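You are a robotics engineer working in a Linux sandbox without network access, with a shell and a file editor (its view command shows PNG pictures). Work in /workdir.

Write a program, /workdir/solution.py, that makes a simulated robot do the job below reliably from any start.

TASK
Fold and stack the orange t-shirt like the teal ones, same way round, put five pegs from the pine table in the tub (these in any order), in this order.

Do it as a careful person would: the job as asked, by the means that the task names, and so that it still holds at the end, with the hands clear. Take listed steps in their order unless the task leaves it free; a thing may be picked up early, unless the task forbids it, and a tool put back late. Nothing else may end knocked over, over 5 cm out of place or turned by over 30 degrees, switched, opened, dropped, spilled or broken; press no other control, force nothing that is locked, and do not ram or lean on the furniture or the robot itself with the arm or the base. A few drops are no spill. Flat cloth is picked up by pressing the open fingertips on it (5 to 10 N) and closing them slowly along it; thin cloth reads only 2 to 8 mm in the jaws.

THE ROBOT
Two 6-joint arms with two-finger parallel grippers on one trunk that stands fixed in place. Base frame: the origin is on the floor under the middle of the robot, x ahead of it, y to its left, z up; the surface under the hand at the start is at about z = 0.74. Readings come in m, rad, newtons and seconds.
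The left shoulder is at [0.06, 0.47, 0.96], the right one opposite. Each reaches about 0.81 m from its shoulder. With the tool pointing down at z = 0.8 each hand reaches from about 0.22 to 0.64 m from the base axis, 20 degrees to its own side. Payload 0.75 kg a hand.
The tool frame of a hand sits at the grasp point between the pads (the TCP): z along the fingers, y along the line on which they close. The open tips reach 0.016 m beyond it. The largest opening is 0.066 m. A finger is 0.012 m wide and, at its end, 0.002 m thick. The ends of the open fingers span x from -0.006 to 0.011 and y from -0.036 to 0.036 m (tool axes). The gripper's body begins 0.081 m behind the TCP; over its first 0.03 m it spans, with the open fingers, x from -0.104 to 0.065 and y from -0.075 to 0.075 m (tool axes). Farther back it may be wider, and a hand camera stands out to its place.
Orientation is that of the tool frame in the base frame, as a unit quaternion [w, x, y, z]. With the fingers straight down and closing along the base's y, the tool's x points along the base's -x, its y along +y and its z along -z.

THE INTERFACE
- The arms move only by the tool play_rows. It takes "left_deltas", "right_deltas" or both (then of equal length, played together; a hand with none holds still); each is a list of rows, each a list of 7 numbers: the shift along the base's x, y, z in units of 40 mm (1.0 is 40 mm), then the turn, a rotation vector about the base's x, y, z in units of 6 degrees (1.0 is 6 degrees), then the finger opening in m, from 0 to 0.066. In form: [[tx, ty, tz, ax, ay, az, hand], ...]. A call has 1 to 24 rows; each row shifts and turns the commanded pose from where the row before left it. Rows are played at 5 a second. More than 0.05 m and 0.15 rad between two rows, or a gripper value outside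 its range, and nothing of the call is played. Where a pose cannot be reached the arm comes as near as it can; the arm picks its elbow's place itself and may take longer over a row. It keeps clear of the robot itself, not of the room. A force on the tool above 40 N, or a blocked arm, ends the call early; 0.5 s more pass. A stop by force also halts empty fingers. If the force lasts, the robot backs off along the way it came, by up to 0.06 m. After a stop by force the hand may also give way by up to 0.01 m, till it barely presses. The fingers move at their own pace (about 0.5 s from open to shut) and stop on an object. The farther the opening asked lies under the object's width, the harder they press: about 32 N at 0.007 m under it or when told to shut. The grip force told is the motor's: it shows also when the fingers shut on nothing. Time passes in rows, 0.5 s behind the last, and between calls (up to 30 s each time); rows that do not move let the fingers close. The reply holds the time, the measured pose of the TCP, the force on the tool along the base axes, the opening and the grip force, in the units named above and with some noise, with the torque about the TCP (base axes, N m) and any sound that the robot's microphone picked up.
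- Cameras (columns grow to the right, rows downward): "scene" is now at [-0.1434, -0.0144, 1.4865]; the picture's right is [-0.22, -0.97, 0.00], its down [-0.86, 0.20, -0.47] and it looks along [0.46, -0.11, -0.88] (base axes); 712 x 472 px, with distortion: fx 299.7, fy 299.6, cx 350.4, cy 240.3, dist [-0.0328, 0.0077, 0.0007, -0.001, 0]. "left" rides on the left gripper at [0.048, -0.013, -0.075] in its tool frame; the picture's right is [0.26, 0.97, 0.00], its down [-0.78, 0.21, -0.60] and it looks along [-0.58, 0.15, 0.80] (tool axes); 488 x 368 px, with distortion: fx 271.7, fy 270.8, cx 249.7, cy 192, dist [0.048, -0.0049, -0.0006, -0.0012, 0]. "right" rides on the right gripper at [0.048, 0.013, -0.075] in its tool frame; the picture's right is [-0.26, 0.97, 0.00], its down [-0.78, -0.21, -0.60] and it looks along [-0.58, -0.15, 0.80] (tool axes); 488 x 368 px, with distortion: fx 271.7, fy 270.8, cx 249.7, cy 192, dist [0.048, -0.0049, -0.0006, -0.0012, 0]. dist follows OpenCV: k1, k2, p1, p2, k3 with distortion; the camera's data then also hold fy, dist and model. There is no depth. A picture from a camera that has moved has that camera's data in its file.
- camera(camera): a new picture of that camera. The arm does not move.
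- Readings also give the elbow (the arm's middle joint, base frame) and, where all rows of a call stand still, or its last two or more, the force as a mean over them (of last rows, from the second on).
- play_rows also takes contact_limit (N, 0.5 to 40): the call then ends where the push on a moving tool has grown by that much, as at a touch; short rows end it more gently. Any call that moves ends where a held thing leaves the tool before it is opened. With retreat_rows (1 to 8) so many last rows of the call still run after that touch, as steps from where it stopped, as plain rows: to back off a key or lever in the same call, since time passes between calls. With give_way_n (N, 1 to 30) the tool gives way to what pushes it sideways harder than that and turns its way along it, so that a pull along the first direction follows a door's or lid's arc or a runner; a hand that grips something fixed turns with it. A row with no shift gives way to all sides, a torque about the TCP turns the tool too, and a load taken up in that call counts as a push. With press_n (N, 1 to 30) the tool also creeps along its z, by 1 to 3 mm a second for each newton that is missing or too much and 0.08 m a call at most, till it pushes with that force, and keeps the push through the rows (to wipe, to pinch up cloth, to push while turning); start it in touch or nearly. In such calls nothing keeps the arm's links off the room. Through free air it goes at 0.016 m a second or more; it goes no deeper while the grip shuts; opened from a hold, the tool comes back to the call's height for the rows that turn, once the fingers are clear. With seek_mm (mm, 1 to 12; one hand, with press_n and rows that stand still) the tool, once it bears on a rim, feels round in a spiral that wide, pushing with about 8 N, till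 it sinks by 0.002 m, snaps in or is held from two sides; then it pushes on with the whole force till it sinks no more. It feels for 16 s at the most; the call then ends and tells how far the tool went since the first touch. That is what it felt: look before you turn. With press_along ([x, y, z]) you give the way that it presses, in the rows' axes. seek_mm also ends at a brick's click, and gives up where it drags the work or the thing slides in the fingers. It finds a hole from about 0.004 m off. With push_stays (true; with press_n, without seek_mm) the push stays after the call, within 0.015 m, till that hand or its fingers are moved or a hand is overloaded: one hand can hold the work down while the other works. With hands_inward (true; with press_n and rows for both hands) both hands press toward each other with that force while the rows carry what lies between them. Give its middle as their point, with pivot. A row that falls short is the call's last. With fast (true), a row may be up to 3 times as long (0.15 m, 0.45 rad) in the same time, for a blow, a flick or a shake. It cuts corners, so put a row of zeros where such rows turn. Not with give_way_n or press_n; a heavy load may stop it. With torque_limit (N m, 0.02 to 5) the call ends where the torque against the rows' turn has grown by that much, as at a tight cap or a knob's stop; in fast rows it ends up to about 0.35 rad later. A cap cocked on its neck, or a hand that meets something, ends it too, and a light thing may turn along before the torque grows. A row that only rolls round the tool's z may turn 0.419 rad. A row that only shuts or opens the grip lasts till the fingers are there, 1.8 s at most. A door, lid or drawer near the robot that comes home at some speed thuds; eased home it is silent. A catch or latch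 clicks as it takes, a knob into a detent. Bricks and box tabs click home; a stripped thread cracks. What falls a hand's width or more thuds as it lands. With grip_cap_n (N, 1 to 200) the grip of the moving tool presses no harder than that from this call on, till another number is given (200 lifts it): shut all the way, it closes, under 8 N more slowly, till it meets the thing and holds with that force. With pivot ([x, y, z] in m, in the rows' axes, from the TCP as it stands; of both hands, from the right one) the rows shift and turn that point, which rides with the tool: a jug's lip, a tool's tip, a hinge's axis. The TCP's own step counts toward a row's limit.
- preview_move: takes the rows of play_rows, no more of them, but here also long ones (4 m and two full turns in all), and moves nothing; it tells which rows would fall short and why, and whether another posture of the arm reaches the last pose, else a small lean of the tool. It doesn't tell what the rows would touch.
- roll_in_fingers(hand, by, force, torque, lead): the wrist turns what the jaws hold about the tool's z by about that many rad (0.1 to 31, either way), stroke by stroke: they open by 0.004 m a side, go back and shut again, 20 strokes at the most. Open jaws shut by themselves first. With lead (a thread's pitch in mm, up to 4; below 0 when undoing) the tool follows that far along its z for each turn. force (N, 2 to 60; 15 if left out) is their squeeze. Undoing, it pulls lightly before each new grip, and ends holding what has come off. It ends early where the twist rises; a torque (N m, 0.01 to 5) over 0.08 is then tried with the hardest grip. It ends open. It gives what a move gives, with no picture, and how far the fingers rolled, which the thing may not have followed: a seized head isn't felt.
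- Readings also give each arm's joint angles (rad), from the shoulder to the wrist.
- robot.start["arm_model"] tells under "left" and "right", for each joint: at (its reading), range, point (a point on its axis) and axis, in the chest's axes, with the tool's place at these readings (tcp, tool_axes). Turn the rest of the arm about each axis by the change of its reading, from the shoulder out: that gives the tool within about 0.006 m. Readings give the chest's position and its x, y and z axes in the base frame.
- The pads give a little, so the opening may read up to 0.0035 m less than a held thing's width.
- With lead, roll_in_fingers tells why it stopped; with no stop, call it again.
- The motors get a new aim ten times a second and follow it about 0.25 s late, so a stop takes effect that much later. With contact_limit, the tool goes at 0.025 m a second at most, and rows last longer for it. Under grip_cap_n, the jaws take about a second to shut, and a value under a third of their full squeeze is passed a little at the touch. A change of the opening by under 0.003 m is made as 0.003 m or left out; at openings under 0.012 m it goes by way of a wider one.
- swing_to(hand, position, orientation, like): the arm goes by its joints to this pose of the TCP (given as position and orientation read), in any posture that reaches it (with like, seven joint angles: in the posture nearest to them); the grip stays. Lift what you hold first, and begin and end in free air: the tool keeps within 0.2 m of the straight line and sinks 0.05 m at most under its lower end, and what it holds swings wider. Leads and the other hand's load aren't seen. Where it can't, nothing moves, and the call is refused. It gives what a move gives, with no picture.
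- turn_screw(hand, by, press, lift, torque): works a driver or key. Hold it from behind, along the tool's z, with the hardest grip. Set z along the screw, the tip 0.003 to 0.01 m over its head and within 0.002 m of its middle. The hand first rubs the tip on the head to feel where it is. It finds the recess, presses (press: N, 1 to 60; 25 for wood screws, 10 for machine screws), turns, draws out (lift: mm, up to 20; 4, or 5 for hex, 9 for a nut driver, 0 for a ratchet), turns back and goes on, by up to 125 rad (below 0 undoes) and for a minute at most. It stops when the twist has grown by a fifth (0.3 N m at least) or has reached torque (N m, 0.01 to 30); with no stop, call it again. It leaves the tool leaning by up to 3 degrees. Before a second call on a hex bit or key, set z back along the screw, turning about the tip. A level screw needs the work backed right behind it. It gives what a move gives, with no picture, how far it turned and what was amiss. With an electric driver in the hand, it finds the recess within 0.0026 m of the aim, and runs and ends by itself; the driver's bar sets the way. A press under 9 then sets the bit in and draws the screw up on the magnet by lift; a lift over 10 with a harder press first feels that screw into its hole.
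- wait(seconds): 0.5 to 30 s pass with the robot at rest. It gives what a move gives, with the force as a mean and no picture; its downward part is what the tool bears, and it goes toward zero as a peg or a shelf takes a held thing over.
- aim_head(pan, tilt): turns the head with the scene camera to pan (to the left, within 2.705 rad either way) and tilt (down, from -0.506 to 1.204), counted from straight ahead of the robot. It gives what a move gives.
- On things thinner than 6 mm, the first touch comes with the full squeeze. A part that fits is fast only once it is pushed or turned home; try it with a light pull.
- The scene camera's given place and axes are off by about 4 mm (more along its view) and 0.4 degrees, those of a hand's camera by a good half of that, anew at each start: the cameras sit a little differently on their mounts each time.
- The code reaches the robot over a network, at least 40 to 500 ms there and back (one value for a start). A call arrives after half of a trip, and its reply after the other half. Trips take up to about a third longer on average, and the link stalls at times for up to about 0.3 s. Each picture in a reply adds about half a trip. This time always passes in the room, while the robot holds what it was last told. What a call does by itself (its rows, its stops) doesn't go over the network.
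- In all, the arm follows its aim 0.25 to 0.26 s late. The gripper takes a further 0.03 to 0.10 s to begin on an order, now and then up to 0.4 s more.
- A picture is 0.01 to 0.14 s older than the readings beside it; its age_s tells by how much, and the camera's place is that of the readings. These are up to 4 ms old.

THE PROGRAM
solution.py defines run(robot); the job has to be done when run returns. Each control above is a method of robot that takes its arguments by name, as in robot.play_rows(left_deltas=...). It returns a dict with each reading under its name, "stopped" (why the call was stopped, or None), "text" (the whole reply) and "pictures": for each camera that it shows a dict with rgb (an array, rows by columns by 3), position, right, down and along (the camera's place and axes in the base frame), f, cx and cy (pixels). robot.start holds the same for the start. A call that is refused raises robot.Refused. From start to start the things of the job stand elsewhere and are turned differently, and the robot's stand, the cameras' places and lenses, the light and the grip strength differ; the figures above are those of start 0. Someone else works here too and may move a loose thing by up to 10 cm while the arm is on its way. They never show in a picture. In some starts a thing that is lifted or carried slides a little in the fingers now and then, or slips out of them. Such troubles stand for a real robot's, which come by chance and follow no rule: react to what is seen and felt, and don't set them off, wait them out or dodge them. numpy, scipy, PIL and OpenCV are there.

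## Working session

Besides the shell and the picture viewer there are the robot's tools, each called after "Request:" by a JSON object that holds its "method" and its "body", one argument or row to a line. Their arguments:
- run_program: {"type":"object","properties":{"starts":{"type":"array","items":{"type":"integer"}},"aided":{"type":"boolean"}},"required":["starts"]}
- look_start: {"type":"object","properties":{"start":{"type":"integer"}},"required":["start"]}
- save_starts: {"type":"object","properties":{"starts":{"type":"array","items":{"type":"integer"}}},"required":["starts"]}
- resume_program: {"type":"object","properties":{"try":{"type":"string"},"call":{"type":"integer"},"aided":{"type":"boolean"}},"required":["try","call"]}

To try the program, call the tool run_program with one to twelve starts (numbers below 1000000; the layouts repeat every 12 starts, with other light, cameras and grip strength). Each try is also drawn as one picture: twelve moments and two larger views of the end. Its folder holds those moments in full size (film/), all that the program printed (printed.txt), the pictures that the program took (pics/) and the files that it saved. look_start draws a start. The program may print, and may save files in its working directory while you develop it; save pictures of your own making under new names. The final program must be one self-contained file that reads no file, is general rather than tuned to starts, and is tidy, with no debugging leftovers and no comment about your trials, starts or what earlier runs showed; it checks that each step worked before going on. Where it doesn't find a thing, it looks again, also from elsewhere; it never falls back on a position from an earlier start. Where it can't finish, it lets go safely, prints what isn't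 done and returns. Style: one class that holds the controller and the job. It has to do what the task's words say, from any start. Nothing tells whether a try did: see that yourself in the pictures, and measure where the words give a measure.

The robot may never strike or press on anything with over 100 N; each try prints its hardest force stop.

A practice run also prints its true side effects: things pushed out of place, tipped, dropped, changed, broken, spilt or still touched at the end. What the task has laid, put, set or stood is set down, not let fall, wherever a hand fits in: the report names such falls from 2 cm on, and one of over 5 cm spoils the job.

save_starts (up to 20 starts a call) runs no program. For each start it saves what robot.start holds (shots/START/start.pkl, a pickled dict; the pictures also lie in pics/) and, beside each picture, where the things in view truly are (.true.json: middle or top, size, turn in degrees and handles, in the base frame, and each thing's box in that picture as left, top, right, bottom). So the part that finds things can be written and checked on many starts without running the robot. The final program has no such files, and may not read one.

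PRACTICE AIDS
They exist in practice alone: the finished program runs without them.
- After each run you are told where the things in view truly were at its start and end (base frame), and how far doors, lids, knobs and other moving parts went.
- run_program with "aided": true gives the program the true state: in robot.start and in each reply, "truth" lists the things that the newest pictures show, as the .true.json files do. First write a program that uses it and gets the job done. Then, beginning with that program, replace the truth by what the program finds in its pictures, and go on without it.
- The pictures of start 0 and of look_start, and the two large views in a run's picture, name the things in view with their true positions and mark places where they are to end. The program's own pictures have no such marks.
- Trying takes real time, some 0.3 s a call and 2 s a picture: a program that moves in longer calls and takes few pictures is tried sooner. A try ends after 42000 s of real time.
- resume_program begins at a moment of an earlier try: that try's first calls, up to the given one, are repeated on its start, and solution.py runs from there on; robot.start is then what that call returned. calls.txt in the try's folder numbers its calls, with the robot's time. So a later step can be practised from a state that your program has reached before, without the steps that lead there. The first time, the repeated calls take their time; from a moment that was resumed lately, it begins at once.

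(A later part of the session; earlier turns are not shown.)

```bash
cd /workdir && cat src/a_base.py
```

```text
"""Fold the orange t-shirt, stack it on the teal pile, then put five pegs in the tub.

Points and directions on the table are complex numbers (x + iy in the base frame) and heights
count from the table top. A frame is (origin, direction); on the shirt the real axis runs from the
hem to the collar. A hand's pose is (fingertip position, rotation, opening).
"""
import re

import cv2
import numpy as np
from scipy.spatial.transform import Rotation

TABLE = 0.74
HANDS = ('left', 'right')
SIDE = {'left': 1, 'right': -1}
SHOULDER = {'left': 0.06 + 0.47j, 'right': 0.06 - 0.47j}
SHOULDER_Z, UPPER_ARM, FOREARM, WRIST_TO_TIP, TCP_TO_TIP = 0.96, 0.3059, 0.2999, 0.2157, 0.016
# The widest opening (m), and the angle at which a finger thickens behind its tip (rad).
OPEN, FINGER_WEDGE = 0.066, 0.37
# How far friction keeps the wrist, the elbow, the shoulder and the waist behind their commands (rad).
PLAY = np.array([0.01, 0.017, 0.017, 0.007])
# Where to look from: the head's pan and tilt, and places for the hands' cameras.
GAZES = ((-0.2, 0.92), (-0.55, 1.0), (0.25, 0.9))
LOOKOUTS = {'left': (0.3 + 0.15j, 0.3 + 0.4j, 0.6 + 0.3j), 'right': (0.42 - 0.2j, 0.42 - 0.55j)}
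DOWN = Rotation.from_matrix(np.diag([-1.0, 1.0, -1.0]))

# The left half of the flat shirt's outline, from the middle of the hem to the middle of the neck.
HEM, ARMPIT, CUFF_LOW, CUFF_HIGH = 0.1665j, 0.268 + 0.1665j, 0.253 + 0.203j, 0.347 + 0.257j
SEAM, NECK_SIDE, NECK = 0.41 + 0.142j, 0.452 + 0.055j, 0.435 + 0j
FLAT = np.array([0, HEM, ARMPIT, CUFF_LOW, CUFF_HIGH, SEAM, NECK_SIDE, NECK])
# The folded shirt: half its width, its length, its far corner, and the height of the pile.
HALF_WIDTH, LENGTH, CORNER, PILE_TOP = 0.0945, 0.229, 0.433, 0.042
CREASE, MIDDLE = NECK_SIDE.real - LENGTH, NECK_SIDE.real - LENGTH / 2
# The left half of the outline with that side folded in, and with the hem folded up too.
STRIP = np.array([0, 1j * HALF_WIDTH, CORNER + 1j * HALF_WIDTH, NECK_SIDE, NECK])
PACKET = STRIP + [CREASE, CREASE, 0, 0, 0]
# How far ahead of the robot the lifted hem is held, and the collar then lies.
HEM_X, COLLAR_X = 0.2, 0.49
# The towed shirt has turned over after so many centimetres, and it pivots so far (m) behind the hand.
FLIPPED, TRAIL = 35, 0.124
PEG_LENGTH, PEG_HEIGHT = 0.072, 0.016
TUB_SIDE, TUB_HEIGHT = 0.11, 0.045
TUB = TUB_SIDE / 2 * np.array([-1 + 1j, 1 + 1j, 1 - 1j, -1 - 1j, -1 + 1j])


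def unit(z):
    return z / np.abs(z)


def dot(a, b):
    return (a * np.conj(b)).real


def mirror(z, side):
    """A point given as on the left, taken to that side."""
    return np.real(z) + 1j * side * np.imag(z)


def place(frame, z):
    """From the frame to the table."""
    return frame[0] + frame[1] * z


def local(frame, z):
    """From the table to the frame."""
    return (z - frame[0]) / frame[1]


def xyz(z, height):
    return np.stack(np.broadcast_arrays(np.real(z), np.imag(z), TABLE + np.asarray(height)), -1)


def flat(point):
    return point[..., 0] + 1j * point[..., 1]


def tool(facing, lean=0j):
    """Fingers down and closing across `facing`, then tilted by |lean| rad to point along `lean`."""
    return (Rotation.from_rotvec([np.imag(lean), -np.real(lean), 0])
            * Rotation.from_euler('z', np.angle(facing)) * DOWN)


def posture(rotation):
    """The facing and the lean from which `tool` makes this rotation."""
    fingers = rotation.apply([0, 0, 1])
    lean = flat(fingers) / np.sinc(np.arccos(min(1, -fingers[2])) / np.pi)
    return -flat((DOWN * tool(1, lean).inv() * rotation).apply([1, 0, 0])), lean


def joints(hand, tip, rotation):
    """Angles, places and axes of the wrist, the elbow, the shoulder and the waist for a pose."""
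    shoulder, fingers = xyz(SHOULDER[hand], SHOULDER_Z - TABLE), rotation.apply([0, 0, 1])
    wrist = tip - WRIST_TO_TIP * fingers
    span, out = np.linalg.norm(wrist - shoulder), unit(flat(wrist - shoulder))
    bend = np.arccos(min(1, (UPPER_ARM ** 2 + span ** 2 - FOREARM ** 2) / (2 * UPPER_ARM * span)))
    pitch = np.arccos((wrist - shoulder)[2] / span) - bend
    elbow = shoulder + UPPER_ARM * np.array([out.real * np.sin(pitch), out.imag * np.sin(pitch), np.cos(pitch)])
    hinge, level = np.cross(wrist - elbow, fingers), [-out.imag, out.real, 0]
    angles = [np.arctan2(np.linalg.norm(hinge), (wrist - elbow) @ fingers), 2 * bend, pitch, np.angle(out)]
    axes = [hinge / (np.linalg.norm(hinge) + 1e-3), level, level, [0, 0, 1]]
    return np.array(angles), [wrist, elbow, shoulder, shoulder], np.array(axes)


def between(hand, a, b, f):
    """The pose at a share of the way between two others; the wrist never turns through its stop."""
    yaws, leans = [], []
    for tip, rotation, _ in (a, b):
        (facing, lean), outward = posture(rotation), flat(tip) - SHOULDER[hand]
        yaws.append(np.angle(outward) + np.angle(facing / outward))
        leans.append(lean)
    return a[0] + f * (b[0] - a[0]), tool(np.exp(1j * np.dot(yaws, [1 - f, f])), np.dot(leans, [1 - f, f])), b[2]


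def withdrawn(pose, rise):
    """The pose drawn back along the fingers till it is so much higher."""
    fingers = pose[1].apply([0, 0, 1])
    return pose[0] + rise * fingers / fingers[2], pose[1], pose[2]


def border(corners, step=0.012):
    """Points along a line of corners, with the normals to its left."""
    points, normals = [], []
    for a, b in zip(corners[:-1], corners[1:]):
        n = max(1, int(abs(b - a) / step))
        points += [a + (b - a) * (k + 0.5) / n for k in range(n)]
        normals += [1j * unit(b - a)] * n
    return np.array(points), np.array(normals)


def both_sides(left, right=None):
    """The whole outline from its left half and its right half (given as on the left)."""
    return np.r_[left, np.conj(left if right is None else right)[-2::-1]]


def half(corners, side):
    """A piece of the left outline, or the same piece of the right one."""
    return mirror(np.array(corners), side)[::side]


def packet_slack(points, normals):
    """A folded shirt may be wider and longer than it should."""
    return [np.abs(normals.imag) > 0.99, np.abs(normals.imag) < 0.99]


class Job:
    """The controller of arms and cameras, and the steps of the job."""

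    def __init__(self, robot):
        self.robot = robot
        self.state = robot.start
        self.command = {hand: (*self.measured(hand), OPEN) for hand in HANDS}
        self.sent = dict(self.command)
        self.lead = {hand: np.zeros(4) for hand in HANDS}
        self.wood, self.gaze, self.adrift = {}, None, set()
        for camera, picture in robot.start['pictures'].items():
            self.develop(camera, picture)

    # ------------------------------------------------------------------ arms

    def measured(self, hand):
        w, x, y, z = self.state[hand + '_orientation']
        rotation = Rotation.from_quat([x, y, z, w])
        return self.state[hand + '_position'] + rotation.apply([0, 0, TCP_TO_TIP]), rotation

    def lag(self, hand):
        """How far the soft arm has stayed behind its command."""
        return self.command[hand][0] - self.measured(hand)[0]

    def opening(self, hand):
        return self.state[hand + '_opening']

    def shifted(self, hand, by=0j, up=0.0, opening=None):
        tip, rotation, now = self.command[hand]
        return tip + [np.real(by), np.imag(by), up], rotation, now if opening is None else opening

    @staticmethod
    def reaches(hand, tip, rotation):
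        wrist, elbow, shoulder, _ = joints(hand, tip, rotation)[0]
        return wrist < 2.12 and elbow > 0.62 and shoulder < 1.38

    def lean_for(self, hand, point, heights, lean=0j, along=None):
        """`lean`, with as much added outward (or along a given line) as the arm needs to get there."""
        outward = unit(point - SHOULDER[hand])
        way = outward if along is None else along * np.sign(dot(along, outward))
        for _ in range(90):
            rotation = tool(1, lean)
            if all(self.reaches(hand, xyz(point, h), rotation) for h in heights):
                break
            lean = lean + 0.02 * way
            lean *= min(1, 0.85 / max(abs(lean), 1e-6))
        return lean

    def aim(self, hand, point, height, facing, opening, lean=0j):
        """A pose that the arm can reach, with the fingertips at that place."""
        lean = self.lean_for(hand, point, (height, height - 0.012), lean)
        return xyz(point, height), tool(facing, lean), opening

    def steps(self, paths, step):
        """Cuts the hands' ways through their poses into rows that they take together.

        A row holds for each hand the pose wanted, the pose to send and the joints' lead: each joint
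        is sent ahead, the way it moves, by as much as its friction will hold it back.
        """
        def advance(hand, state, pose):
            angles, pivots, axes = joints(hand, *pose[:2])
            lead = np.clip(state[2] + 3 * (angles - joints(hand, *state[0][:2])[0]), -PLAY, PLAY)
            tip, rotation, opening = pose
            for pivot, turn in zip(pivots, Rotation.from_rotvec(axes * lead[:, None])):
                tip, rotation = pivot + turn.apply(tip - pivot), turn * rotation
            return pose, (tip, rotation, opening), lead

        def short_enough(a, b):
            return (np.linalg.norm(b[0][0] - a[0][0]) <= step + 1e-6 and np.linalg.norm(b[1][0] - a[1][0]) < 0.047
                    and (b[1][1] * a[1][1].inv()).magnitude() < 0.148)

        rows = [{hand: (self.command[hand], self.sent[hand], self.lead[hand]) for hand in paths}]
        for poses in zip(*paths.values()):
            first, done, stride = rows[-1], 0.0, 1.0
            while done < 1:
                f = min(1.0, done + stride)
                row = {hand: advance(hand, rows[-1][hand], between(hand, first[hand][0], pose, f))
                       for hand, pose in zip(paths, poses)}
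                if stride < 1e-3 or all(short_enough(rows[-1][hand], row[hand]) for hand in paths):
                    rows.append(row)
                    done, stride = f, stride * 1.4
                else:
                    stride *= 0.8
        return rows[1:]

    def deltas(self, paths):
        """The arguments of play_rows for these poses."""
        arguments = {}
        for hand, path in paths.items():
            poses = [self.sent[hand], *path]
            tcp = [tip - rotation.apply([0, 0, TCP_TO_TIP]) for tip, rotation, _ in poses]
            arguments[hand + '_deltas'] = [
                np.r_[(tcp[k + 1] - tcp[k]) / 0.04, (pose[1] * poses[k][1].inv()).as_rotvec() / np.radians(6),
                      pose[2]].tolist() for k, pose in enumerate(path)]
        return arguments

    def move(self, paths, step=0.04, **options):
        """Takes the hands through their poses together. False if they didn't get to the end."""
        rows, misses = self.steps(paths, step), 0
        while rows and misses < 4:
            batch = {hand: [row[hand][1] for row in rows[:24]] for hand in paths}
            self.state = self.robot.play_rows(**self.deltas(batch), **options)
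            short = re.findall(r'(left|right) hand out of reach\D*(\d+)(?:.*?short by ([\d.]+) m)?', self.state['text'])
            played = min(24, len(rows), *(int(row) for _, row, _ in short))
            for hand in paths:
                self.command[hand], self.sent[hand], self.lead[hand] = rows[played - 1][hand]
                if self.state['stopped']:
                    tip, rotation = self.measured(hand)
                    self.start_anew(hand, tip + [0, 0, 0.008], rotation)
            if self.state['stopped']:
                return False
            for hand, _, gap in short:
                tip, rotation, _ = self.sent[hand]
                back = self.measured(hand)[0] - tip
                self.start_anew(hand, tip + back * min(1, float(gap or 1) / np.linalg.norm(back)), rotation)
            rows, misses = rows[played:], misses + bool(short)
            if short:
                rows = self.steps({hand: [row[hand][0] for row in rows] for hand in paths}, step)
        return not rows

    def start_anew(self, hand, tip, rotation):
        """Takes this for the arm's command after a move that was cut short; `park` makes it exact again."""
        self.command[hand] = self.sent[hand] = (tip, rotation, self.command[hand][2])
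        self.lead[hand] = np.zeros(4)
        self.adrift.add(hand)

    def go(self, hand, *poses, step=0.04, **options):
        return self.move({hand: poses}, step, **options)

    def lifted(self, hand, height):
        """The hand's pose raised to this height, drawn in a little if the arm is stretched."""
        tip, rotation, opening = self.command[hand]
        point = flat(tip)
        while not self.reaches(hand, xyz(point, height), rotation) and abs(point - SHOULDER[hand]) > 0.3:
            point -= 0.005 * unit(point - SHOULDER[hand])
        return xyz(point, max(height, tip[2] - TABLE)), rotation, opening

    def park(self, *hands):
        """Takes the hands out of the scene camera's way."""
        rests = {hand: self.aim(hand, 0.26 + 0.48j * SIDE[hand], 0.28, 1, OPEN) for hand in hands}
        for step in (0.045, 0.02, 0.01, 0.01):
            away = [hand for hand in hands if not np.allclose(rests[hand][0], self.command[hand][0])]
            if self.move({hand: [self.lifted(hand, 0.14), rests[hand]] for hand in away}, step):
                break
        else:
            raise RuntimeError('an arm is blocked')
        for hand in self.adrift & set(hands):
            tip, rotation, _ = rests[hand]
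            self.state = self.robot.swing_to(hand=hand, position=(tip - rotation.apply([0, 0, TCP_TO_TIP])).tolist(),
                                             orientation=np.roll(rotation.as_quat(), 1).tolist(),
                                             like=list(self.state[hand + '_joint angles']))
            self.start_anew(hand, *(self.measured(hand) if self.state['stopped'] else (tip, rotation)))
            self.adrift.remove(hand)

    def watch(self, hand, point, height, distance, facing=1):
        """A hand camera's picture of a place, from as nearly above as the arm can get."""
        side = SIDE[hand]
        for tilt in np.arange(0, 1.2, 0.04):
            rotation = tool(facing, facing * (-0.47 - 0.11j * side) + tilt * unit(point - SHOULDER[hand]))
            camera = xyz(point, height) - distance * rotation.apply([-0.45, 0.11 * side, 0.886])
            tip = camera - rotation.apply([0.048, -0.013 * side, -0.091])
            if self.reaches(hand, tip, rotation):
                break
        self.go(hand, self.lifted(hand, 0.14), (tip, rotation, OPEN), step=0.045)
        return self.photo(hand)

    @staticmethod
    def stiffness(hand, point):
        """How hard the arm presses down there for each metre that its command lies deeper."""
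        return 1400 * (0.47 / np.clip(abs(point - SHOULDER[hand]), 0.24, 0.6)) ** 1.5

    def press(self, targets, force):
        """Sets the fingertips down from just above: targets gives each hand's point and height."""
        paths = {}
        for hand, (point, height) in targets.items():
            tip = xyz(point, height + 0.002 - force / self.stiffness(hand, point))
            paths[hand] = [(tip + self.lag(hand) * [0.35, 0.35, 1], *self.command[hand][1:])]
        self.move(paths, 0.012)
        for _ in range(4):
            missing = {hand: force + 5 - self.state[hand + '_contact_force'][2] for hand in targets}
            deeper = {hand: min(need / self.stiffness(hand, targets[hand][0]), 0.006)
                      for hand, need in missing.items() if need > 3}
            if not deeper:
                break
            self.move({hand: [self.shifted(hand, up=-depth)] for hand, depth in deeper.items()})

    # ------------------------------------------------------------------ cameras

    def develop(self, camera, picture):
        """Adds 'tone': redness, blueness and brightness of each pixel against the bare table."""
        rgb = cv2.GaussianBlur(picture['rgb'].astype(np.float32), (0, 0), 0.6 if camera == 'scene' else 1.0) + 4
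        red, blue, light = np.log(rgb[..., 0] / rgb[..., 1]), np.log(rgb[..., 2] / rgb[..., 1]), rgb.mean(-1)
        wood = (blue < -0.14) & (red > -0.05) & (red < 0.32) & (light > 0.4 * np.percentile(light, 90))
        if wood.mean() > 0.05:
            self.wood[camera] = [np.median(channel[wood]) for channel in (red, blue, light)]
        red0, blue0, light0 = self.wood.get(camera, (0.14, -0.29, np.percentile(light, 80)))
        tone = np.dstack([red - red0, blue - blue0, light / light0])
        return dict(picture, camera=camera, tone=tone.astype(np.float32))

    def photo(self, camera):
        return self.develop(camera, self.robot.camera(camera=camera)['pictures'][camera])

    @staticmethod
    def sample(view, points, height):
        """The tones that the picture shows at a 2-D array of table points; black where it has none."""
        ray = xyz(points, height) - view['position']
        depth = np.maximum(ray @ view['along'], 1e-3)
        x, y = ray @ view['right'] / depth, ray @ view['down'] / depth
        k1, k2, p1, p2, k3 = view['dist']
        r = np.minimum(x * x + y * y, 3)
        gain = 1 + r * (k1 + r * (k2 + r * k3))
        column = view['f'] * (x * gain + 2 * p1 * x * y + p2 * (r + 2 * x * x)) + view['cx']
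        row = view['fy'] * (y * gain + p1 * (r + 2 * y * y) + 2 * p2 * x * y) + view['cy']
        tone = cv2.remap(view['tone'], column.astype(np.float32), row.astype(np.float32), cv2.INTER_LINEAR,
                         borderValue=(-0.15, 0.3, 0))
        return tone[..., 0], tone[..., 1], tone[..., 2]

    def colour(self, view, name, points, height):
        """How much each point has of that colour (1 is all of it), and whether anything hides it."""
        red, blue, light = self.sample(view, points, height)
        amount = {'orange': (red + 0.6 * np.minimum(blue + 0.12, 0)) / 0.4,
                  'teal': np.minimum(-red / 0.66, (0.95 - blue) / 0.4),
                  'blue': np.minimum(blue - 0.25, -2.5 * red) / 0.6,
                  'white': np.minimum(np.minimum(blue / 0.27, (0.6 - blue) / 0.27), light / 1.1)}[name]
        hidden = (light < 0.12) | (light < 0.6) & (blue > 0.16) & (red > -0.35)
        return amount, hidden | (name == 'white') & (blue > 0.6)

    def edges(self, view, name, points, normals, height, reach):
        """How far along each normal the colour ends; NaN where no clear edge is seen."""
        pitch, clear = (0.001, 7) if view['camera'] == 'scene' else (0.0005, 8)
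        t = np.arange(-reach - clear * pitch, reach + clear * pitch, pitch)
        amount, hidden = self.colour(view, name, points[:, None] + t * normals[:, None], np.reshape(height, (-1, 1)))
        found = np.full(len(points), np.nan)
        for i, (a, unseen) in enumerate(zip(amount, hidden)):
            drops = np.nonzero((a[clear:-clear - 1] >= 0.5) & (a[clear + 1:-clear] < 0.5))[0] + clear
            for k in sorted(drops, key=lambda j: abs(t[j])):
                if (a[k - clear:k - 3] > 0.6).all() and (a[k + 4:k + clear + 1] < 0.45).all() and not unseen[k + clear]:
                    found[i] = t[k] + pitch * (a[k] - 0.5) / (a[k] - a[k + 1])
                    break
        return found

    @staticmethod
    def skyline(view, points, normals, low, high):
        """The height at which the camera sees an edge: its foot if it faces the camera, else its top."""
        toward = dot(normals, flat(np.array(view['position'])) - points) / (view['position'][2] - TABLE)
        return np.interp(toward, [-0.15, 0.15], [high, low])

    @staticmethod
    def solve(design, gaps, damping):
        """Damped least squares that gives little weight to outliers."""
        weights = np.ones(len(gaps))
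        for _ in range(8):
            x = np.linalg.solve((design.T * weights) @ design + np.diag(damping), (design.T * weights) @ gaps)
            weights = 1 / (1 + ((design @ x - gaps) / 0.003) ** 2)
        return x

    def fit(self, view, name, frame, corners, heights, slack=lambda points, normals: []):
        """Fits an outline to the picture. `slack` gives ways in which it may swell along its normals.

        Returns the frame, how far it swelled in each way, and the share of the outline that matched.
        """
        points, normals = border(corners)
        swell = np.reshape(slack(points, normals), (-1, len(points))).T.astype(float)
        sizes, match = np.zeros(swell.shape[1]), 0.0
        for reach in (0.045, 0.03, 0.02, 0.012, 0.012):
            p, n = place(frame, points + normals * (swell @ sizes)), frame[1] * normals
            gaps = self.edges(view, name, p, n, self.skyline(view, p, n, *heights), reach)
            seen, centre = ~np.isnan(gaps), p.mean()
            if seen.sum() < 8:
                return frame, sizes, 0.0
            design = np.c_[n.real, n.imag, dot(1j * (p - centre), n), swell][seen]
            x = self.solve(design, gaps[seen], [0.05, 0.05, 5e-4] + [0.05] * len(sizes))
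            turn = np.exp(1j * x[2])
            frame = (centre + x[0] + 1j * x[1] + (frame[0] - centre) * turn, frame[1] * turn)
            sizes, match = sizes + x[3:], (np.abs(design @ x - gaps[seen]) < 0.007).sum() / len(points)
        return frame, sizes, match

    def offset(self, view, name, points, normals, heights, reach=0.03):
        """How far these points of an edge lie from where they are expected, and the normals of those seen."""
        offset = 0j
        if not len(points):
            return offset, normals
        for span in (reach, reach / 2, 0.01):
            gaps = self.edges(view, name, points + offset, normals, self.skyline(view, points, normals, *heights), span)
            seen = ~np.isnan(gaps)
            offset += complex(*self.solve(np.c_[normals.real, normals.imag][seen], gaps[seen], [0.2, 0.2]))
        return offset, normals[seen]

    def peek(self, hand, name, corners, heights):
        """How far a piece of outline near the fingers lies from where it is expected, or None."""
        offset, seen = self.offset(self.photo(hand), name, *border(corners, 0.005), heights)
        return offset if len(seen) >= 5 else None

    @staticmethod
    def grid(centre, half_x, half_y, pitch):
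        """Table points as an image: rows run along x, columns along y."""
        return centre + np.arange(-half_x, half_x, pitch)[:, None] + 1j * np.arange(-half_y, half_y, pitch)

    def mask(self, view, name, points, height):
        """1 where the points have that colour, -1 where they have another, 0 where they are hidden."""
        amount, hidden = self.colour(view, name, points, height)
        return np.where(hidden, 0, np.where(amount > 0.5, 1, -1)).astype(np.float32)

    @staticmethod
    def search(mask, points, corners, turns, rim=0):
        """The frame that lays an outline best on the mask, and how well (1 at best).

        Colour within `rim` pixels around the outline counts against it.
        """
        pitch = (points[1, 0] - points[0, 0]).real
        centre = complex(corners.real.max() + corners.real.min(), 0) / 2
        size = int(np.abs(corners - centre).max() / pitch) + rim + 2
        inside, outside = np.pad(mask, size), np.pad(np.maximum(mask, 0), size)
        best = (-np.inf, None)
        for direction in np.exp(1j * np.asarray(turns)):
            shape = (corners - centre) * direction / pitch + size * (1 + 1j)
            template = np.zeros((2 * size + 1,) * 2, np.float32)
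            cv2.fillPoly(template, [np.round(np.c_[shape.imag, shape.real] * 16).astype(np.int32)], 1, shift=4)
            scores = cv2.matchTemplate(inside, template, cv2.TM_CCORR)
            if rim:
                ring = cv2.dilate(template, np.ones((2 * rim + 1,) * 2)) - template
                scores -= cv2.matchTemplate(outside, ring, cv2.TM_CCORR)
            _, score, _, (column, row) = cv2.minMaxLoc(scores / template.sum())
            if score > best[0]:
                best = (score, (points[row, column] - centre * direction, direction))
        return best[1], best[0]

    def survey(self, gaze=GAZES[0]):
        """A picture of the table with both hands out of the way."""
        self.park(*HANDS)
        if gaze != self.gaze:
            self.state, self.gaze = self.robot.aim_head(pan=gaze[0], tilt=gaze[1]), gaze
        return self.photo('scene')

    def locate(self, what, hand, finder, *details):
        """Looks from one place after another till the finder sees its thing. Gives the picture too."""
        for place_to_look in GAZES + LOOKOUTS[hand]:
            view = self.survey(place_to_look) if place_to_look in GAZES else self.watch(hand, place_to_look, 0, 0.45)
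            found = finder(view, *details)
            if found:
                return view, found
        raise RuntimeError(f'{what} could not be found')
```

Request:
{"method": "run_program", "body": {
  "starts": [180,181,182,183,184,185,186,187,188,189,190,191],
  "aided": true
}}

```text
start 180: the program ran to its end; ended at 192 s after 123 calls; force stops 0; side effects: none; picture: runs/055_start180/film.png
truly, at the start (base frame, m): orange t-shirt middle [0.441, -0.265, 0.742], its own corners (two of the hem, then the upper outer ends) [[0.228, -0.454, 0.742], [0.193, -0.123, 0.742], [0.529, -0.001, 0.743], [0.582, -0.504, 0.743]], the middle of its top edge [0.643, -0.243, 0.742], 100% lying open; peg middle [0.304, 0.161, 0.748], turned 112.0 degrees; peg tub top [0.739, 0.26, 0.744], turned 75.0 degrees; peg middle [0.327, -0.06, 0.748], turned -169.0 degrees; peg middle [0.59, 0.117, 0.748], turned -60.0 degrees; peg middle [0.236, 0.002, 0.748], turned 89.0 degrees; peg middle [0.469, 0.12, 0.748], turned -23.0 degrees
truly, at the end (base frame, m): orange t-shirt middle [0.349, -0.61, 0.794], its own corners (two of the hem, then the upper outer ends) [[0.433, -0.547, 0.791], [0.427, -0.665, 0.787], [0.381, -0.565, 0.795], [0.401, -0.653, 0.799]], the middle of its top edge [0.463, -0.605, 0.783], 27% lying open; peg middle [0.304, 0.161, 0.748], turned 112.0 degrees; peg tub top [0.739, 0.26, 0.744], turned 75.0 degrees; peg middle [0.327, -0.06, 0.748], turned -169.0 degrees; peg middle [0.59, 0.117, 0.748], turned -60.0 degrees; peg middle [0.236, 0.002, 0.748], turned 89.0 degrees; peg middle [0.469, 0.12, 0.748], turned -23.0 degrees; folded teal t-shirt middle [0.356, -0.616, 0.771], turned -90.0 degrees; folded teal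 t-shirt middle [0.355, -0.613, 0.75], turned -93.0 degrees

start 181: the program ran to its end; ended at 207 s after 137 calls; force stops 0; side effects: none; picture: runs/055_start181/film.png
truly, at the start (base frame, m): orange t-shirt middle [0.441, -0.265, 0.742], its own corners (two of the hem, then the upper outer ends) [[0.228, -0.454, 0.742], [0.193, -0.123, 0.742], [0.529, -0.001, 0.743], [0.582, -0.504, 0.743]], the middle of its top edge [0.643, -0.243, 0.742], 100% lying open; peg middle [0.417, 0.182, 0.748], turned -141.0 degrees; peg tub top [0.699, 0.21, 0.744], turned -175.0 degrees; peg middle [0.51, 0.151, 0.748], turned 153.0 degrees; peg middle [0.346, -0.03, 0.748], turned -105.0 degrees; peg middle [0.472, 0.042, 0.748], turned -131.0 degrees; peg middle [0.368, 0.057, 0.748], turned -48.0 degrees; tub middle [0.699, 0.21, 0.762], turned -175.0 degrees
truly, at the end (base frame, m): orange t-shirt middle [0.356, -0.657, 0.795], its own corners (two of the hem, then the upper outer ends) [[0.445, -0.57, 0.788], [0.435, -0.702, 0.787], [0.358, -0.676, 0.787], [0.408, -0.671, 0.8]], the middle of its top edge [0.458, -0.631, 0.786], 27% lying open; peg middle [0.417, 0.182, 0.748], turned -141.0 degrees; peg tub top [0.699, 0.21, 0.744], turned -175.0 degrees; peg middle [0.51, 0.151, 0.748], turned 153.0 degrees; peg middle [0.346, -0.03, 0.748], turned -105.0 degrees; peg middle [0.472, 0.042, 0.748], turned -131.0 degrees; peg middle [0.368, 0.057, 0.748], turned -48.0 degrees; folded teal t-shirt middle [0.356, -0.652, 0.771], turned -81.0 degrees; folded teal t-shirt middle [0.36, -0.642, 0.75], turned -83.0 degrees

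start 182: the program ran to its end; ended at 298 s after 163 calls; force stops 0; side effects: none; picture: runs/055_start182/film.png
truly, at the start (base frame, m): orange t-shirt middle [0.473, -0.122, 0.742], its own corners (two of the hem, then the upper outer ends) [[0.259, -0.31, 0.742], [0.226, 0.021, 0.742], [0.562, 0.141, 0.743], [0.612, -0.361, 0.743]], the middle of its top edge [0.675, -0.102, 0.742], 100% lying open; peg middle [0.372, 0.347, 0.748], turned 4.0 degrees; peg tub top [0.597, 0.313, 0.744], turned -99.0 degrees; peg middle [0.732, 0.304, 0.748], turned -12.0 degrees; peg middle [0.358, 0.184, 0.748], turned -87.0 degrees; peg middle [0.265, 0.137, 0.748], turned -62.0 degrees; peg middle [0.496, 0.165, 0.748], turned -126.0 degrees; tub middle [0.597, 0.313, 0.762], turned -99.0 degrees
truly, at the end (base frame, m): orange t-shirt middle [0.356, -0.51, 0.792], its own corners (two of the hem, then the upper outer ends) [[0.431, -0.388, 0.779], [0.425, -0.579, 0.788], [0.405, -0.449, 0.787], [0.395, -0.559, 0.801]], the middle of its top edge [0.473, -0.497, 0.783], 29% lying open; peg middle [0.372, 0.347, 0.748], turned 4.0 degrees; peg tub top [0.597, 0.313, 0.744], turned -99.0 degrees; peg middle [0.732, 0.304, 0.748], turned -12.0 degrees; peg middle [0.358, 0.184, 0.748], turned -87.0 degrees; peg middle [0.265, 0.137, 0.748], turned -62.0 degrees; peg middle [0.496, 0.165, 0.748], turned -126.0 degrees; folded teal t-shirt middle [0.372, -0.505, 0.771], turned -84.0 degrees; folded teal t-shirt middle [0.374, -0.497, 0.75], turned -89.0 degrees
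truly, parts that move: top dark chest of drawers dark drawer slides from 0 (shut) to 313 (open) mm: 0 at the start, 0 to 0 on the way, 0 at the end
the shirt does not lie square on the pile

start 183: the program ran to its end; ended at 250 s after 132 calls; force stops 0; side effects: none; picture: runs/055_start183/film.png
truly, at the start (base frame, m): orange t-shirt middle [0.506, -0.167, 0.742], its own corners (two of the hem, then the upper outer ends) [[0.296, -0.361, 0.742], [0.256, -0.03, 0.742], [0.59, 0.097, 0.743], [0.65, -0.404, 0.743]], the middle of its top edge [0.707, -0.143, 0.742], 100% lying open; peg middle [0.361, 0.118, 0.748], turned 0.0 degrees; peg tub top [0.693, 0.413, 0.744], turned 105.0 degrees; peg middle [0.285, 0.066, 0.748], turned -93.0 degrees; peg middle [0.308, 0.221, 0.748], turned 75.0 degrees; peg middle [0.645, 0.145, 0.748], turned -155.0 degrees; peg middle [0.531, 0.215, 0.748], turned -158.0 degrees; tub middle [0.693, 0.413, 0.762], turned 105.0 degrees
truly, at the end (base frame, m): orange t-shirt middle [0.485, -0.53, 0.794], its own corners (two of the hem, then the upper outer ends) [[0.579, -0.496, 0.792], [0.516, -0.609, 0.787], [0.546, -0.525, 0.787], [0.53, -0.575, 0.791]], the middle of its top edge [0.605, -0.55, 0.782], 29% lying open; peg middle [0.361, 0.118, 0.748], turned 0.0 degrees; peg tub top [0.693, 0.413, 0.744], turned 105.0 degrees; peg middle [0.285, 0.066, 0.748], turned -93.0 degrees; peg middle [0.308, 0.221, 0.748], turned 75.0 degrees; peg middle [0.645, 0.145, 0.748], turned -155.0 degrees; peg middle [0.531, 0.215, 0.748], turned -158.0 degrees; folded teal t-shirt middle [0.492, -0.535, 0.771], turned -99.0 degrees; folded teal t-shirt middle [0.49, -0.536, 0.75], turned -102.0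 degrees

start 184: the program ran to its end; ended at 212 s after 130 calls; force stops 0; side effects: none; picture: runs/055_start184/film.png
truly, at the start (base frame, m): orange t-shirt middle [0.441, -0.065, 0.742], its own corners (two of the hem, then the upper outer ends) [[0.228, -0.254, 0.742], [0.193, 0.077, 0.742], [0.529, 0.199, 0.743], [0.582, -0.304, 0.743]], the middle of its top edge [0.643, -0.043, 0.742], 100% lying open; peg middle [0.445, 0.352, 0.748], turned -130.0 degrees; peg tub top [0.696, 0.247, 0.744], turned -69.0 degrees; peg middle [0.225, 0.296, 0.748], turned -3.0 degrees; peg middle [0.305, 0.368, 0.748], turned 87.0 degrees; peg middle [0.444, 0.209, 0.748], turned 23.0 degrees; peg middle [0.63, 0.395, 0.748], turned 106.0 degrees
truly, at the end (base frame, m): orange t-shirt middle [0.339, -0.391, 0.795], its own corners (two of the hem, then the upper outer ends) [[0.43, -0.371, 0.787], [0.424, -0.44, 0.787], [0.392, -0.354, 0.798], [0.386, -0.433, 0.801]], the middle of its top edge [0.444, -0.379, 0.795], 27% lying open; peg middle [0.445, 0.352, 0.748], turned -130.0 degrees; peg tub top [0.696, 0.247, 0.744], turned -69.0 degrees; peg middle [0.225, 0.296, 0.748], turned -3.0 degrees; peg middle [0.305, 0.368, 0.748], turned 87.0 degrees; peg middle [0.444, 0.209, 0.748], turned 23.0 degrees; peg middle [0.63, 0.395, 0.748], turned 106.0 degrees; folded teal t-shirt middle [0.336, -0.394, 0.771], turned -93.0 degrees; folded teal t-shirt middle [0.334, -0.394, 0.75], turned -95.0 degrees

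start 185: the program ran to its end; ended at 188 s after 119 calls; force stops 0; side effects: none; picture: runs/055_start185/film.png
truly, at the start (base frame, m): orange t-shirt middle [0.43, -0.168, 0.742], its own corners (two of the hem, then the upper outer ends) [[0.209, -0.348, 0.742], [0.189, -0.016, 0.742], [0.529, 0.091, 0.743], [0.56, -0.412, 0.743]], the middle of its top edge [0.632, -0.155, 0.742], 100% lying open; peg middle [0.568, 0.142, 0.748], turned 24.0 degrees; peg tub top [0.572, 0.384, 0.744], turned 38.0 degrees; peg middle [0.341, 0.242, 0.748], turned -97.0 degrees; peg middle [0.289, 0.104, 0.748], turned -61.0 degrees; peg middle [0.696, 0.165, 0.748], turned 57.0 degrees; peg middle [0.255, 0.244, 0.748], turned 159.0 degrees; tub middle [0.572, 0.384, 0.762], turned 38.0 degrees
truly, at the end (base frame, m): orange t-shirt middle [0.355, -0.519, 0.792], its own corners (two of the hem, then the upper outer ends) [[0.457, -0.422, 0.785], [0.434, -0.602, 0.788], [0.4, -0.484, 0.787], [0.4, -0.551, 0.79]], the middle of its top edge [0.466, -0.529, 0.783], 29% lying open; peg middle [0.568, 0.142, 0.748], turned 24.0 degrees; peg tub top [0.572, 0.384, 0.744], turned 38.0 degrees; peg middle [0.341, 0.242, 0.748], turned -97.0 degrees; peg middle [0.289, 0.104, 0.748], turned -61.0 degrees; peg middle [0.696, 0.165, 0.748], turned 57.0 degrees; peg middle [0.255, 0.244, 0.748], turned 159.0 degrees; folded teal t-shirt middle [0.369, -0.522, 0.771], turned -94.0 degrees; folded teal t-shirt middle [0.367, -0.523, 0.75], turned -96.0 degrees; tub middle [0.572, 0.384, 0.762], turned 38.0 degrees

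start 186: the program ran to its end; ended at 214 s after 113 calls; force stops 0; side effects: none; picture: runs/055_start186/film.png
truly, at the start (base frame, m): orange t-shirt middle [0.47, -0.166, 0.742], its own corners (two of the hem, then the upper outer ends) [[0.266, -0.365, 0.742], [0.216, -0.036, 0.742], [0.545, 0.1, 0.742], [0.621, -0.399, 0.743]], the middle of its top edge [0.67, -0.136, 0.742], 100% lying open; peg middle [0.349, 0.16, 0.748], turned 10.0 degrees; peg tub top [0.754, 0.379, 0.744], turned -99.0 degrees; peg middle [0.421, 0.223, 0.748], turned 171.0 degrees; peg middle [0.351, 0.246, 0.748], turned -96.0 degrees; peg middle [0.622, 0.283, 0.748], turned 161.0 degrees; peg middle [0.461, 0.147, 0.748], turned -156.0 degrees; tub middle [0.754, 0.379, 0.762], turned -99.0 degrees
truly, at the end (base frame, m): orange t-shirt middle [0.32, -0.502, 0.794], its own corners (two of the hem, then the upper outer ends) [[0.389, -0.463, 0.788], [0.385, -0.568, 0.788], [0.374, -0.452, 0.795], [0.386, -0.545, 0.794]], the middle of its top edge [0.438, -0.494, 0.783], 29% lying open; peg middle [0.349, 0.16, 0.748], turned 10.0 degrees; peg tub top [0.754, 0.379, 0.744], turned -99.0 degrees; peg middle [0.421, 0.223, 0.748], turned 171.0 degrees; peg middle [0.351, 0.246, 0.748], turned -96.0 degrees; peg middle [0.622, 0.283, 0.748], turned 161.0 degrees; peg middle [0.461, 0.147, 0.748], turned -156.0 degrees; folded teal t-shirt middle [0.333, -0.502, 0.771], turned -88.0 degrees; folded teal t-shirt middle [0.331, -0.499, 0.75], turned -91.0 degrees

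start 187: the program ran to its end; ended at 204 s after 128 calls; force stops 0; side effects: none; picture: runs/055_start187/film.png
truly, at the start (base frame, m): orange t-shirt middle [0.456, -0.265, 0.742], its own corners (two of the hem, then the upper outer ends) [[0.253, -0.466, 0.742], [0.201, -0.137, 0.742], [0.53, 0.002, 0.743], [0.609, -0.497, 0.743]], the middle of its top edge [0.656, -0.234, 0.742], 100% lying open; peg middle [0.279, -0.047, 0.748], turned 59.0 degrees; peg tub top [0.727, 0.302, 0.744], turned -100.0 degrees; peg middle [0.403, 0.048, 0.748], turned -93.0 degrees; peg middle [0.268, 0.188, 0.748], turned -10.0 degrees; peg middle [0.536, 0.031, 0.748], turned -4.0 degrees; peg middle [0.574, 0.121, 0.748], turned 94.0 degrees
truly, at the end (base frame, m): orange t-shirt middle [0.365, -0.648, 0.794], its own corners (two of the hem, then the upper outer ends) [[0.432, -0.601, 0.794], [0.418, -0.714, 0.786], [0.419, -0.603, 0.797], [0.412, -0.719, 0.801]], the middle of its top edge [0.483, -0.665, 0.782], 28% lying open; peg middle [0.279, -0.047, 0.748], turned 59.0 degrees; peg tub top [0.727, 0.302, 0.744], turned -100.0 degrees; peg middle [0.403, 0.048, 0.748], turned -93.0 degrees; peg middle [0.268, 0.188, 0.748], turned -10.0 degrees; peg middle [0.536, 0.031, 0.748], turned -4.0 degrees; peg middle [0.574, 0.121, 0.748], turned 94.0 degrees; folded teal t-shirt middle [0.367, -0.649, 0.771], turned -97.0 degrees; folded teal t-shirt middle [0.365, -0.651, 0.75], turned -99.0 degrees
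truly, parts that move: top dark chest of drawers dark drawer slides from 0 (shut) to 313 (open) mm: 0 at the start, 0 to 0 on the way, 0 at the end

start 188: the program ran to its end; ended at 201 s after 124 calls; force stops 0; side effects: none; picture: runs/055_start188/film.png
truly, at the start (base frame, m): orange t-shirt middle [0.441, -0.264, 0.742], its own corners (two of the hem, then the upper outer ends) [[0.228, -0.454, 0.742], [0.193, -0.123, 0.742], [0.529, -0.001, 0.743], [0.582, -0.503, 0.743]], the middle of its top edge [0.643, -0.243, 0.742], 100% lying open; peg middle [0.479, 0.058, 0.748], turned 35.0 degrees; peg middle [0.379, 0.184, 0.748], turned -112.0 degrees; peg middle [0.361, 0.087, 0.748], turned -169.0 degrees; peg middle [0.577, 0.063, 0.748], turned 154.0 degrees; peg middle [0.347, 0.01, 0.748], turned 170.0 degrees
truly, at the end (base frame, m): orange t-shirt middle [0.346, -0.628, 0.79], its own corners (two of the hem, then the upper outer ends) [[0.381, -0.491, 0.751], [0.429, -0.667, 0.787], [0.385, -0.572, 0.789], [0.41, -0.641, 0.794]], the middle of its top edge [0.458, -0.598, 0.783], 31% lying open; peg middle [0.479, 0.058, 0.748], turned 35.0 degrees; peg tub top [0.687, 0.298, 0.744], turned 105.0 degrees; peg middle [0.379, 0.184, 0.748], turned -112.0 degrees; peg middle [0.361, 0.087, 0.748], turned -169.0 degrees; peg middle [0.577, 0.063, 0.748], turned 154.0 degrees; peg middle [0.347, 0.01, 0.748], turned 170.0 degrees; folded teal t-shirt middle [0.358, -0.623, 0.75], turned -74.0 degrees

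start 189: the program ran to its end; ended at 236 s after 144 calls; force stops 0; side effects: none; picture: runs/055_start189/film.png
truly, at the start (base frame, m): orange t-shirt middle [0.441, -0.065, 0.742], its own corners (two of the hem, then the upper outer ends) [[0.228, -0.254, 0.742], [0.193, 0.077, 0.742], [0.529, 0.199, 0.743], [0.582, -0.304, 0.743]], the middle of its top edge [0.643, -0.043, 0.742], 100% lying open; peg middle [0.477, 0.252, 0.748], turned -14.0 degrees; peg tub top [0.485, 0.381, 0.744], turned 180.0 degrees; peg middle [0.682, 0.378, 0.748], turned 17.0 degrees; peg middle [0.317, 0.33, 0.748], turned 176.0 degrees; peg middle [0.281, 0.264, 0.748], turned -143.0 degrees; peg middle [0.63, 0.251, 0.748], turned 26.0 degrees; tub middle [0.485, 0.381, 0.762], turned 180.0 degrees
truly, at the end (base frame, m): orange t-shirt middle [0.396, -0.451, 0.793], its own corners (two of the hem, then the upper outer ends) [[0.476, -0.393, 0.795], [0.485, -0.492, 0.788], [0.442, -0.414, 0.792], [0.432, -0.472, 0.793]], the middle of its top edge [0.508, -0.429, 0.783], 29% lying open; peg middle [0.477, 0.252, 0.748], turned -14.0 degrees; peg tub top [0.485, 0.381, 0.744], turned 180.0 degrees; peg middle [0.682, 0.378, 0.748], turned 17.0 degrees; peg middle [0.317, 0.33, 0.748], turned 176.0 degrees; peg middle [0.281, 0.264, 0.748], turned -143.0 degrees; peg middle [0.63, 0.251, 0.748], turned 26.0 degrees; folded teal t-shirt middle [0.409, -0.443, 0.771], turned -78.0 degrees; folded teal t-shirt middle [0.408, -0.434, 0.75], turned -81.0 degrees; tub middle [0.485, 0.381, 0.762], turned 180.0 degrees

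start 190: the program ran to its end; ended at 71 s after 40 calls; force stops 0; side effects: none; picture: runs/055_start190/film.png
truly, at the start (base frame, m): orange t-shirt middle [0.488, -0.175, 0.742], its own corners (two of the hem, then the upper outer ends) [[0.275, -0.364, 0.742], [0.24, -0.033, 0.742], [0.576, 0.088, 0.743], [0.628, -0.414, 0.743]], the middle of its top edge [0.69, -0.153, 0.742], 100% lying open; peg middle [0.234, 0.299, 0.748], turned -171.0 degrees; peg tub top [0.745, 0.326, 0.744], turned 103.0 degrees; peg middle [0.57, 0.427, 0.748], turned 174.0 degrees; peg middle [0.42, 0.201, 0.748], turned -153.0 degrees; peg middle [0.536, 0.246, 0.748], turned -16.0 degrees; peg middle [0.606, 0.146, 0.748], turned -41.0 degrees; tub middle [0.745, 0.326, 0.762], turned 103.0 degrees
truly, at the end (base frame, m): orange t-shirt middle [0.496, -0.171, 0.751], its own corners (two of the hem, then the upper outer ends) [[0.287, -0.238, 0.761], [0.288, -0.153, 0.747], [0.645, -0.183, 0.763], [0.552, -0.187, 0.771]], the middle of its top edge [0.69, -0.156, 0.742], 40% lying open; peg middle [0.234, 0.299, 0.748], turned -171.0 degrees; peg tub top [0.745, 0.326, 0.744], turned 103.0 degrees; peg middle [0.57, 0.427, 0.748], turned 174.0 degrees; peg middle [0.42, 0.201, 0.748], turned -153.0 degrees; peg middle [0.536, 0.246, 0.748], turned -16.0 degrees; peg middle [0.606, 0.146, 0.748], turned -41.0 degrees; folded teal t-shirt middle [0.375, -0.564, 0.771], turned -87.0 degrees; folded teal t-shirt middle [0.375, -0.559, 0.75], turned -89.0 degrees
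the orange shirt could not be found

start 191: the program ran to its end; ended at 235 s after 148 calls; force stops 0; side effects: none; picture: runs/055_start191/film.png
truly, at the start (base frame, m): orange t-shirt middle [0.491, -0.215, 0.742], its own corners (two of the hem, then the upper outer ends) [[0.278, -0.404, 0.742], [0.243, -0.073, 0.742], [0.579, 0.048, 0.743], [0.632, -0.454, 0.743]], the middle of its top edge [0.693, -0.193, 0.742], 100% lying open; peg middle [0.353, 0.138, 0.748], turned 177.0 degrees; peg tub top [0.721, 0.288, 0.744], turned -30.0 degrees; peg middle [0.286, 0.235, 0.748], turned -139.0 degrees; peg middle [0.578, 0.211, 0.748], turned -39.0 degrees; peg middle [0.542, 0.136, 0.748], turned 166.0 degrees; peg middle [0.299, 0.037, 0.748], turned 115.0 degrees; tub middle [0.721, 0.288, 0.762], turned -30.0 degrees
truly, at the end (base frame, m): orange t-shirt middle [0.406, -0.584, 0.794], its own corners (two of the hem, then the upper outer ends) [[0.488, -0.52, 0.789], [0.497, -0.647, 0.787], [0.402, -0.577, 0.789], [0.451, -0.616, 0.795]], the middle of its top edge [0.507, -0.541, 0.783], 29% lying open; peg middle [0.353, 0.138, 0.748], turned 177.0 degrees; peg tub top [0.721, 0.288, 0.744], turned -30.0 degrees; peg middle [0.286, 0.235, 0.748], turned -139.0 degrees; peg middle [0.578, 0.211, 0.748], turned -39.0 degrees; peg middle [0.542, 0.136, 0.748], turned 166.0 degrees; peg middle [0.299, 0.037, 0.748], turned 115.0 degrees; folded teal t-shirt middle [0.409, -0.577, 0.771], turned -70.0 degrees; folded teal t-shirt middle [0.408, -0.573, 0.75], turned -75.0 degrees
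truly, parts that move: top dark chest of drawers dark drawer slides from 0 (shut) to 313 (open) mm: 0 at the start, 0 to 0 on the way, 0 at the end
```

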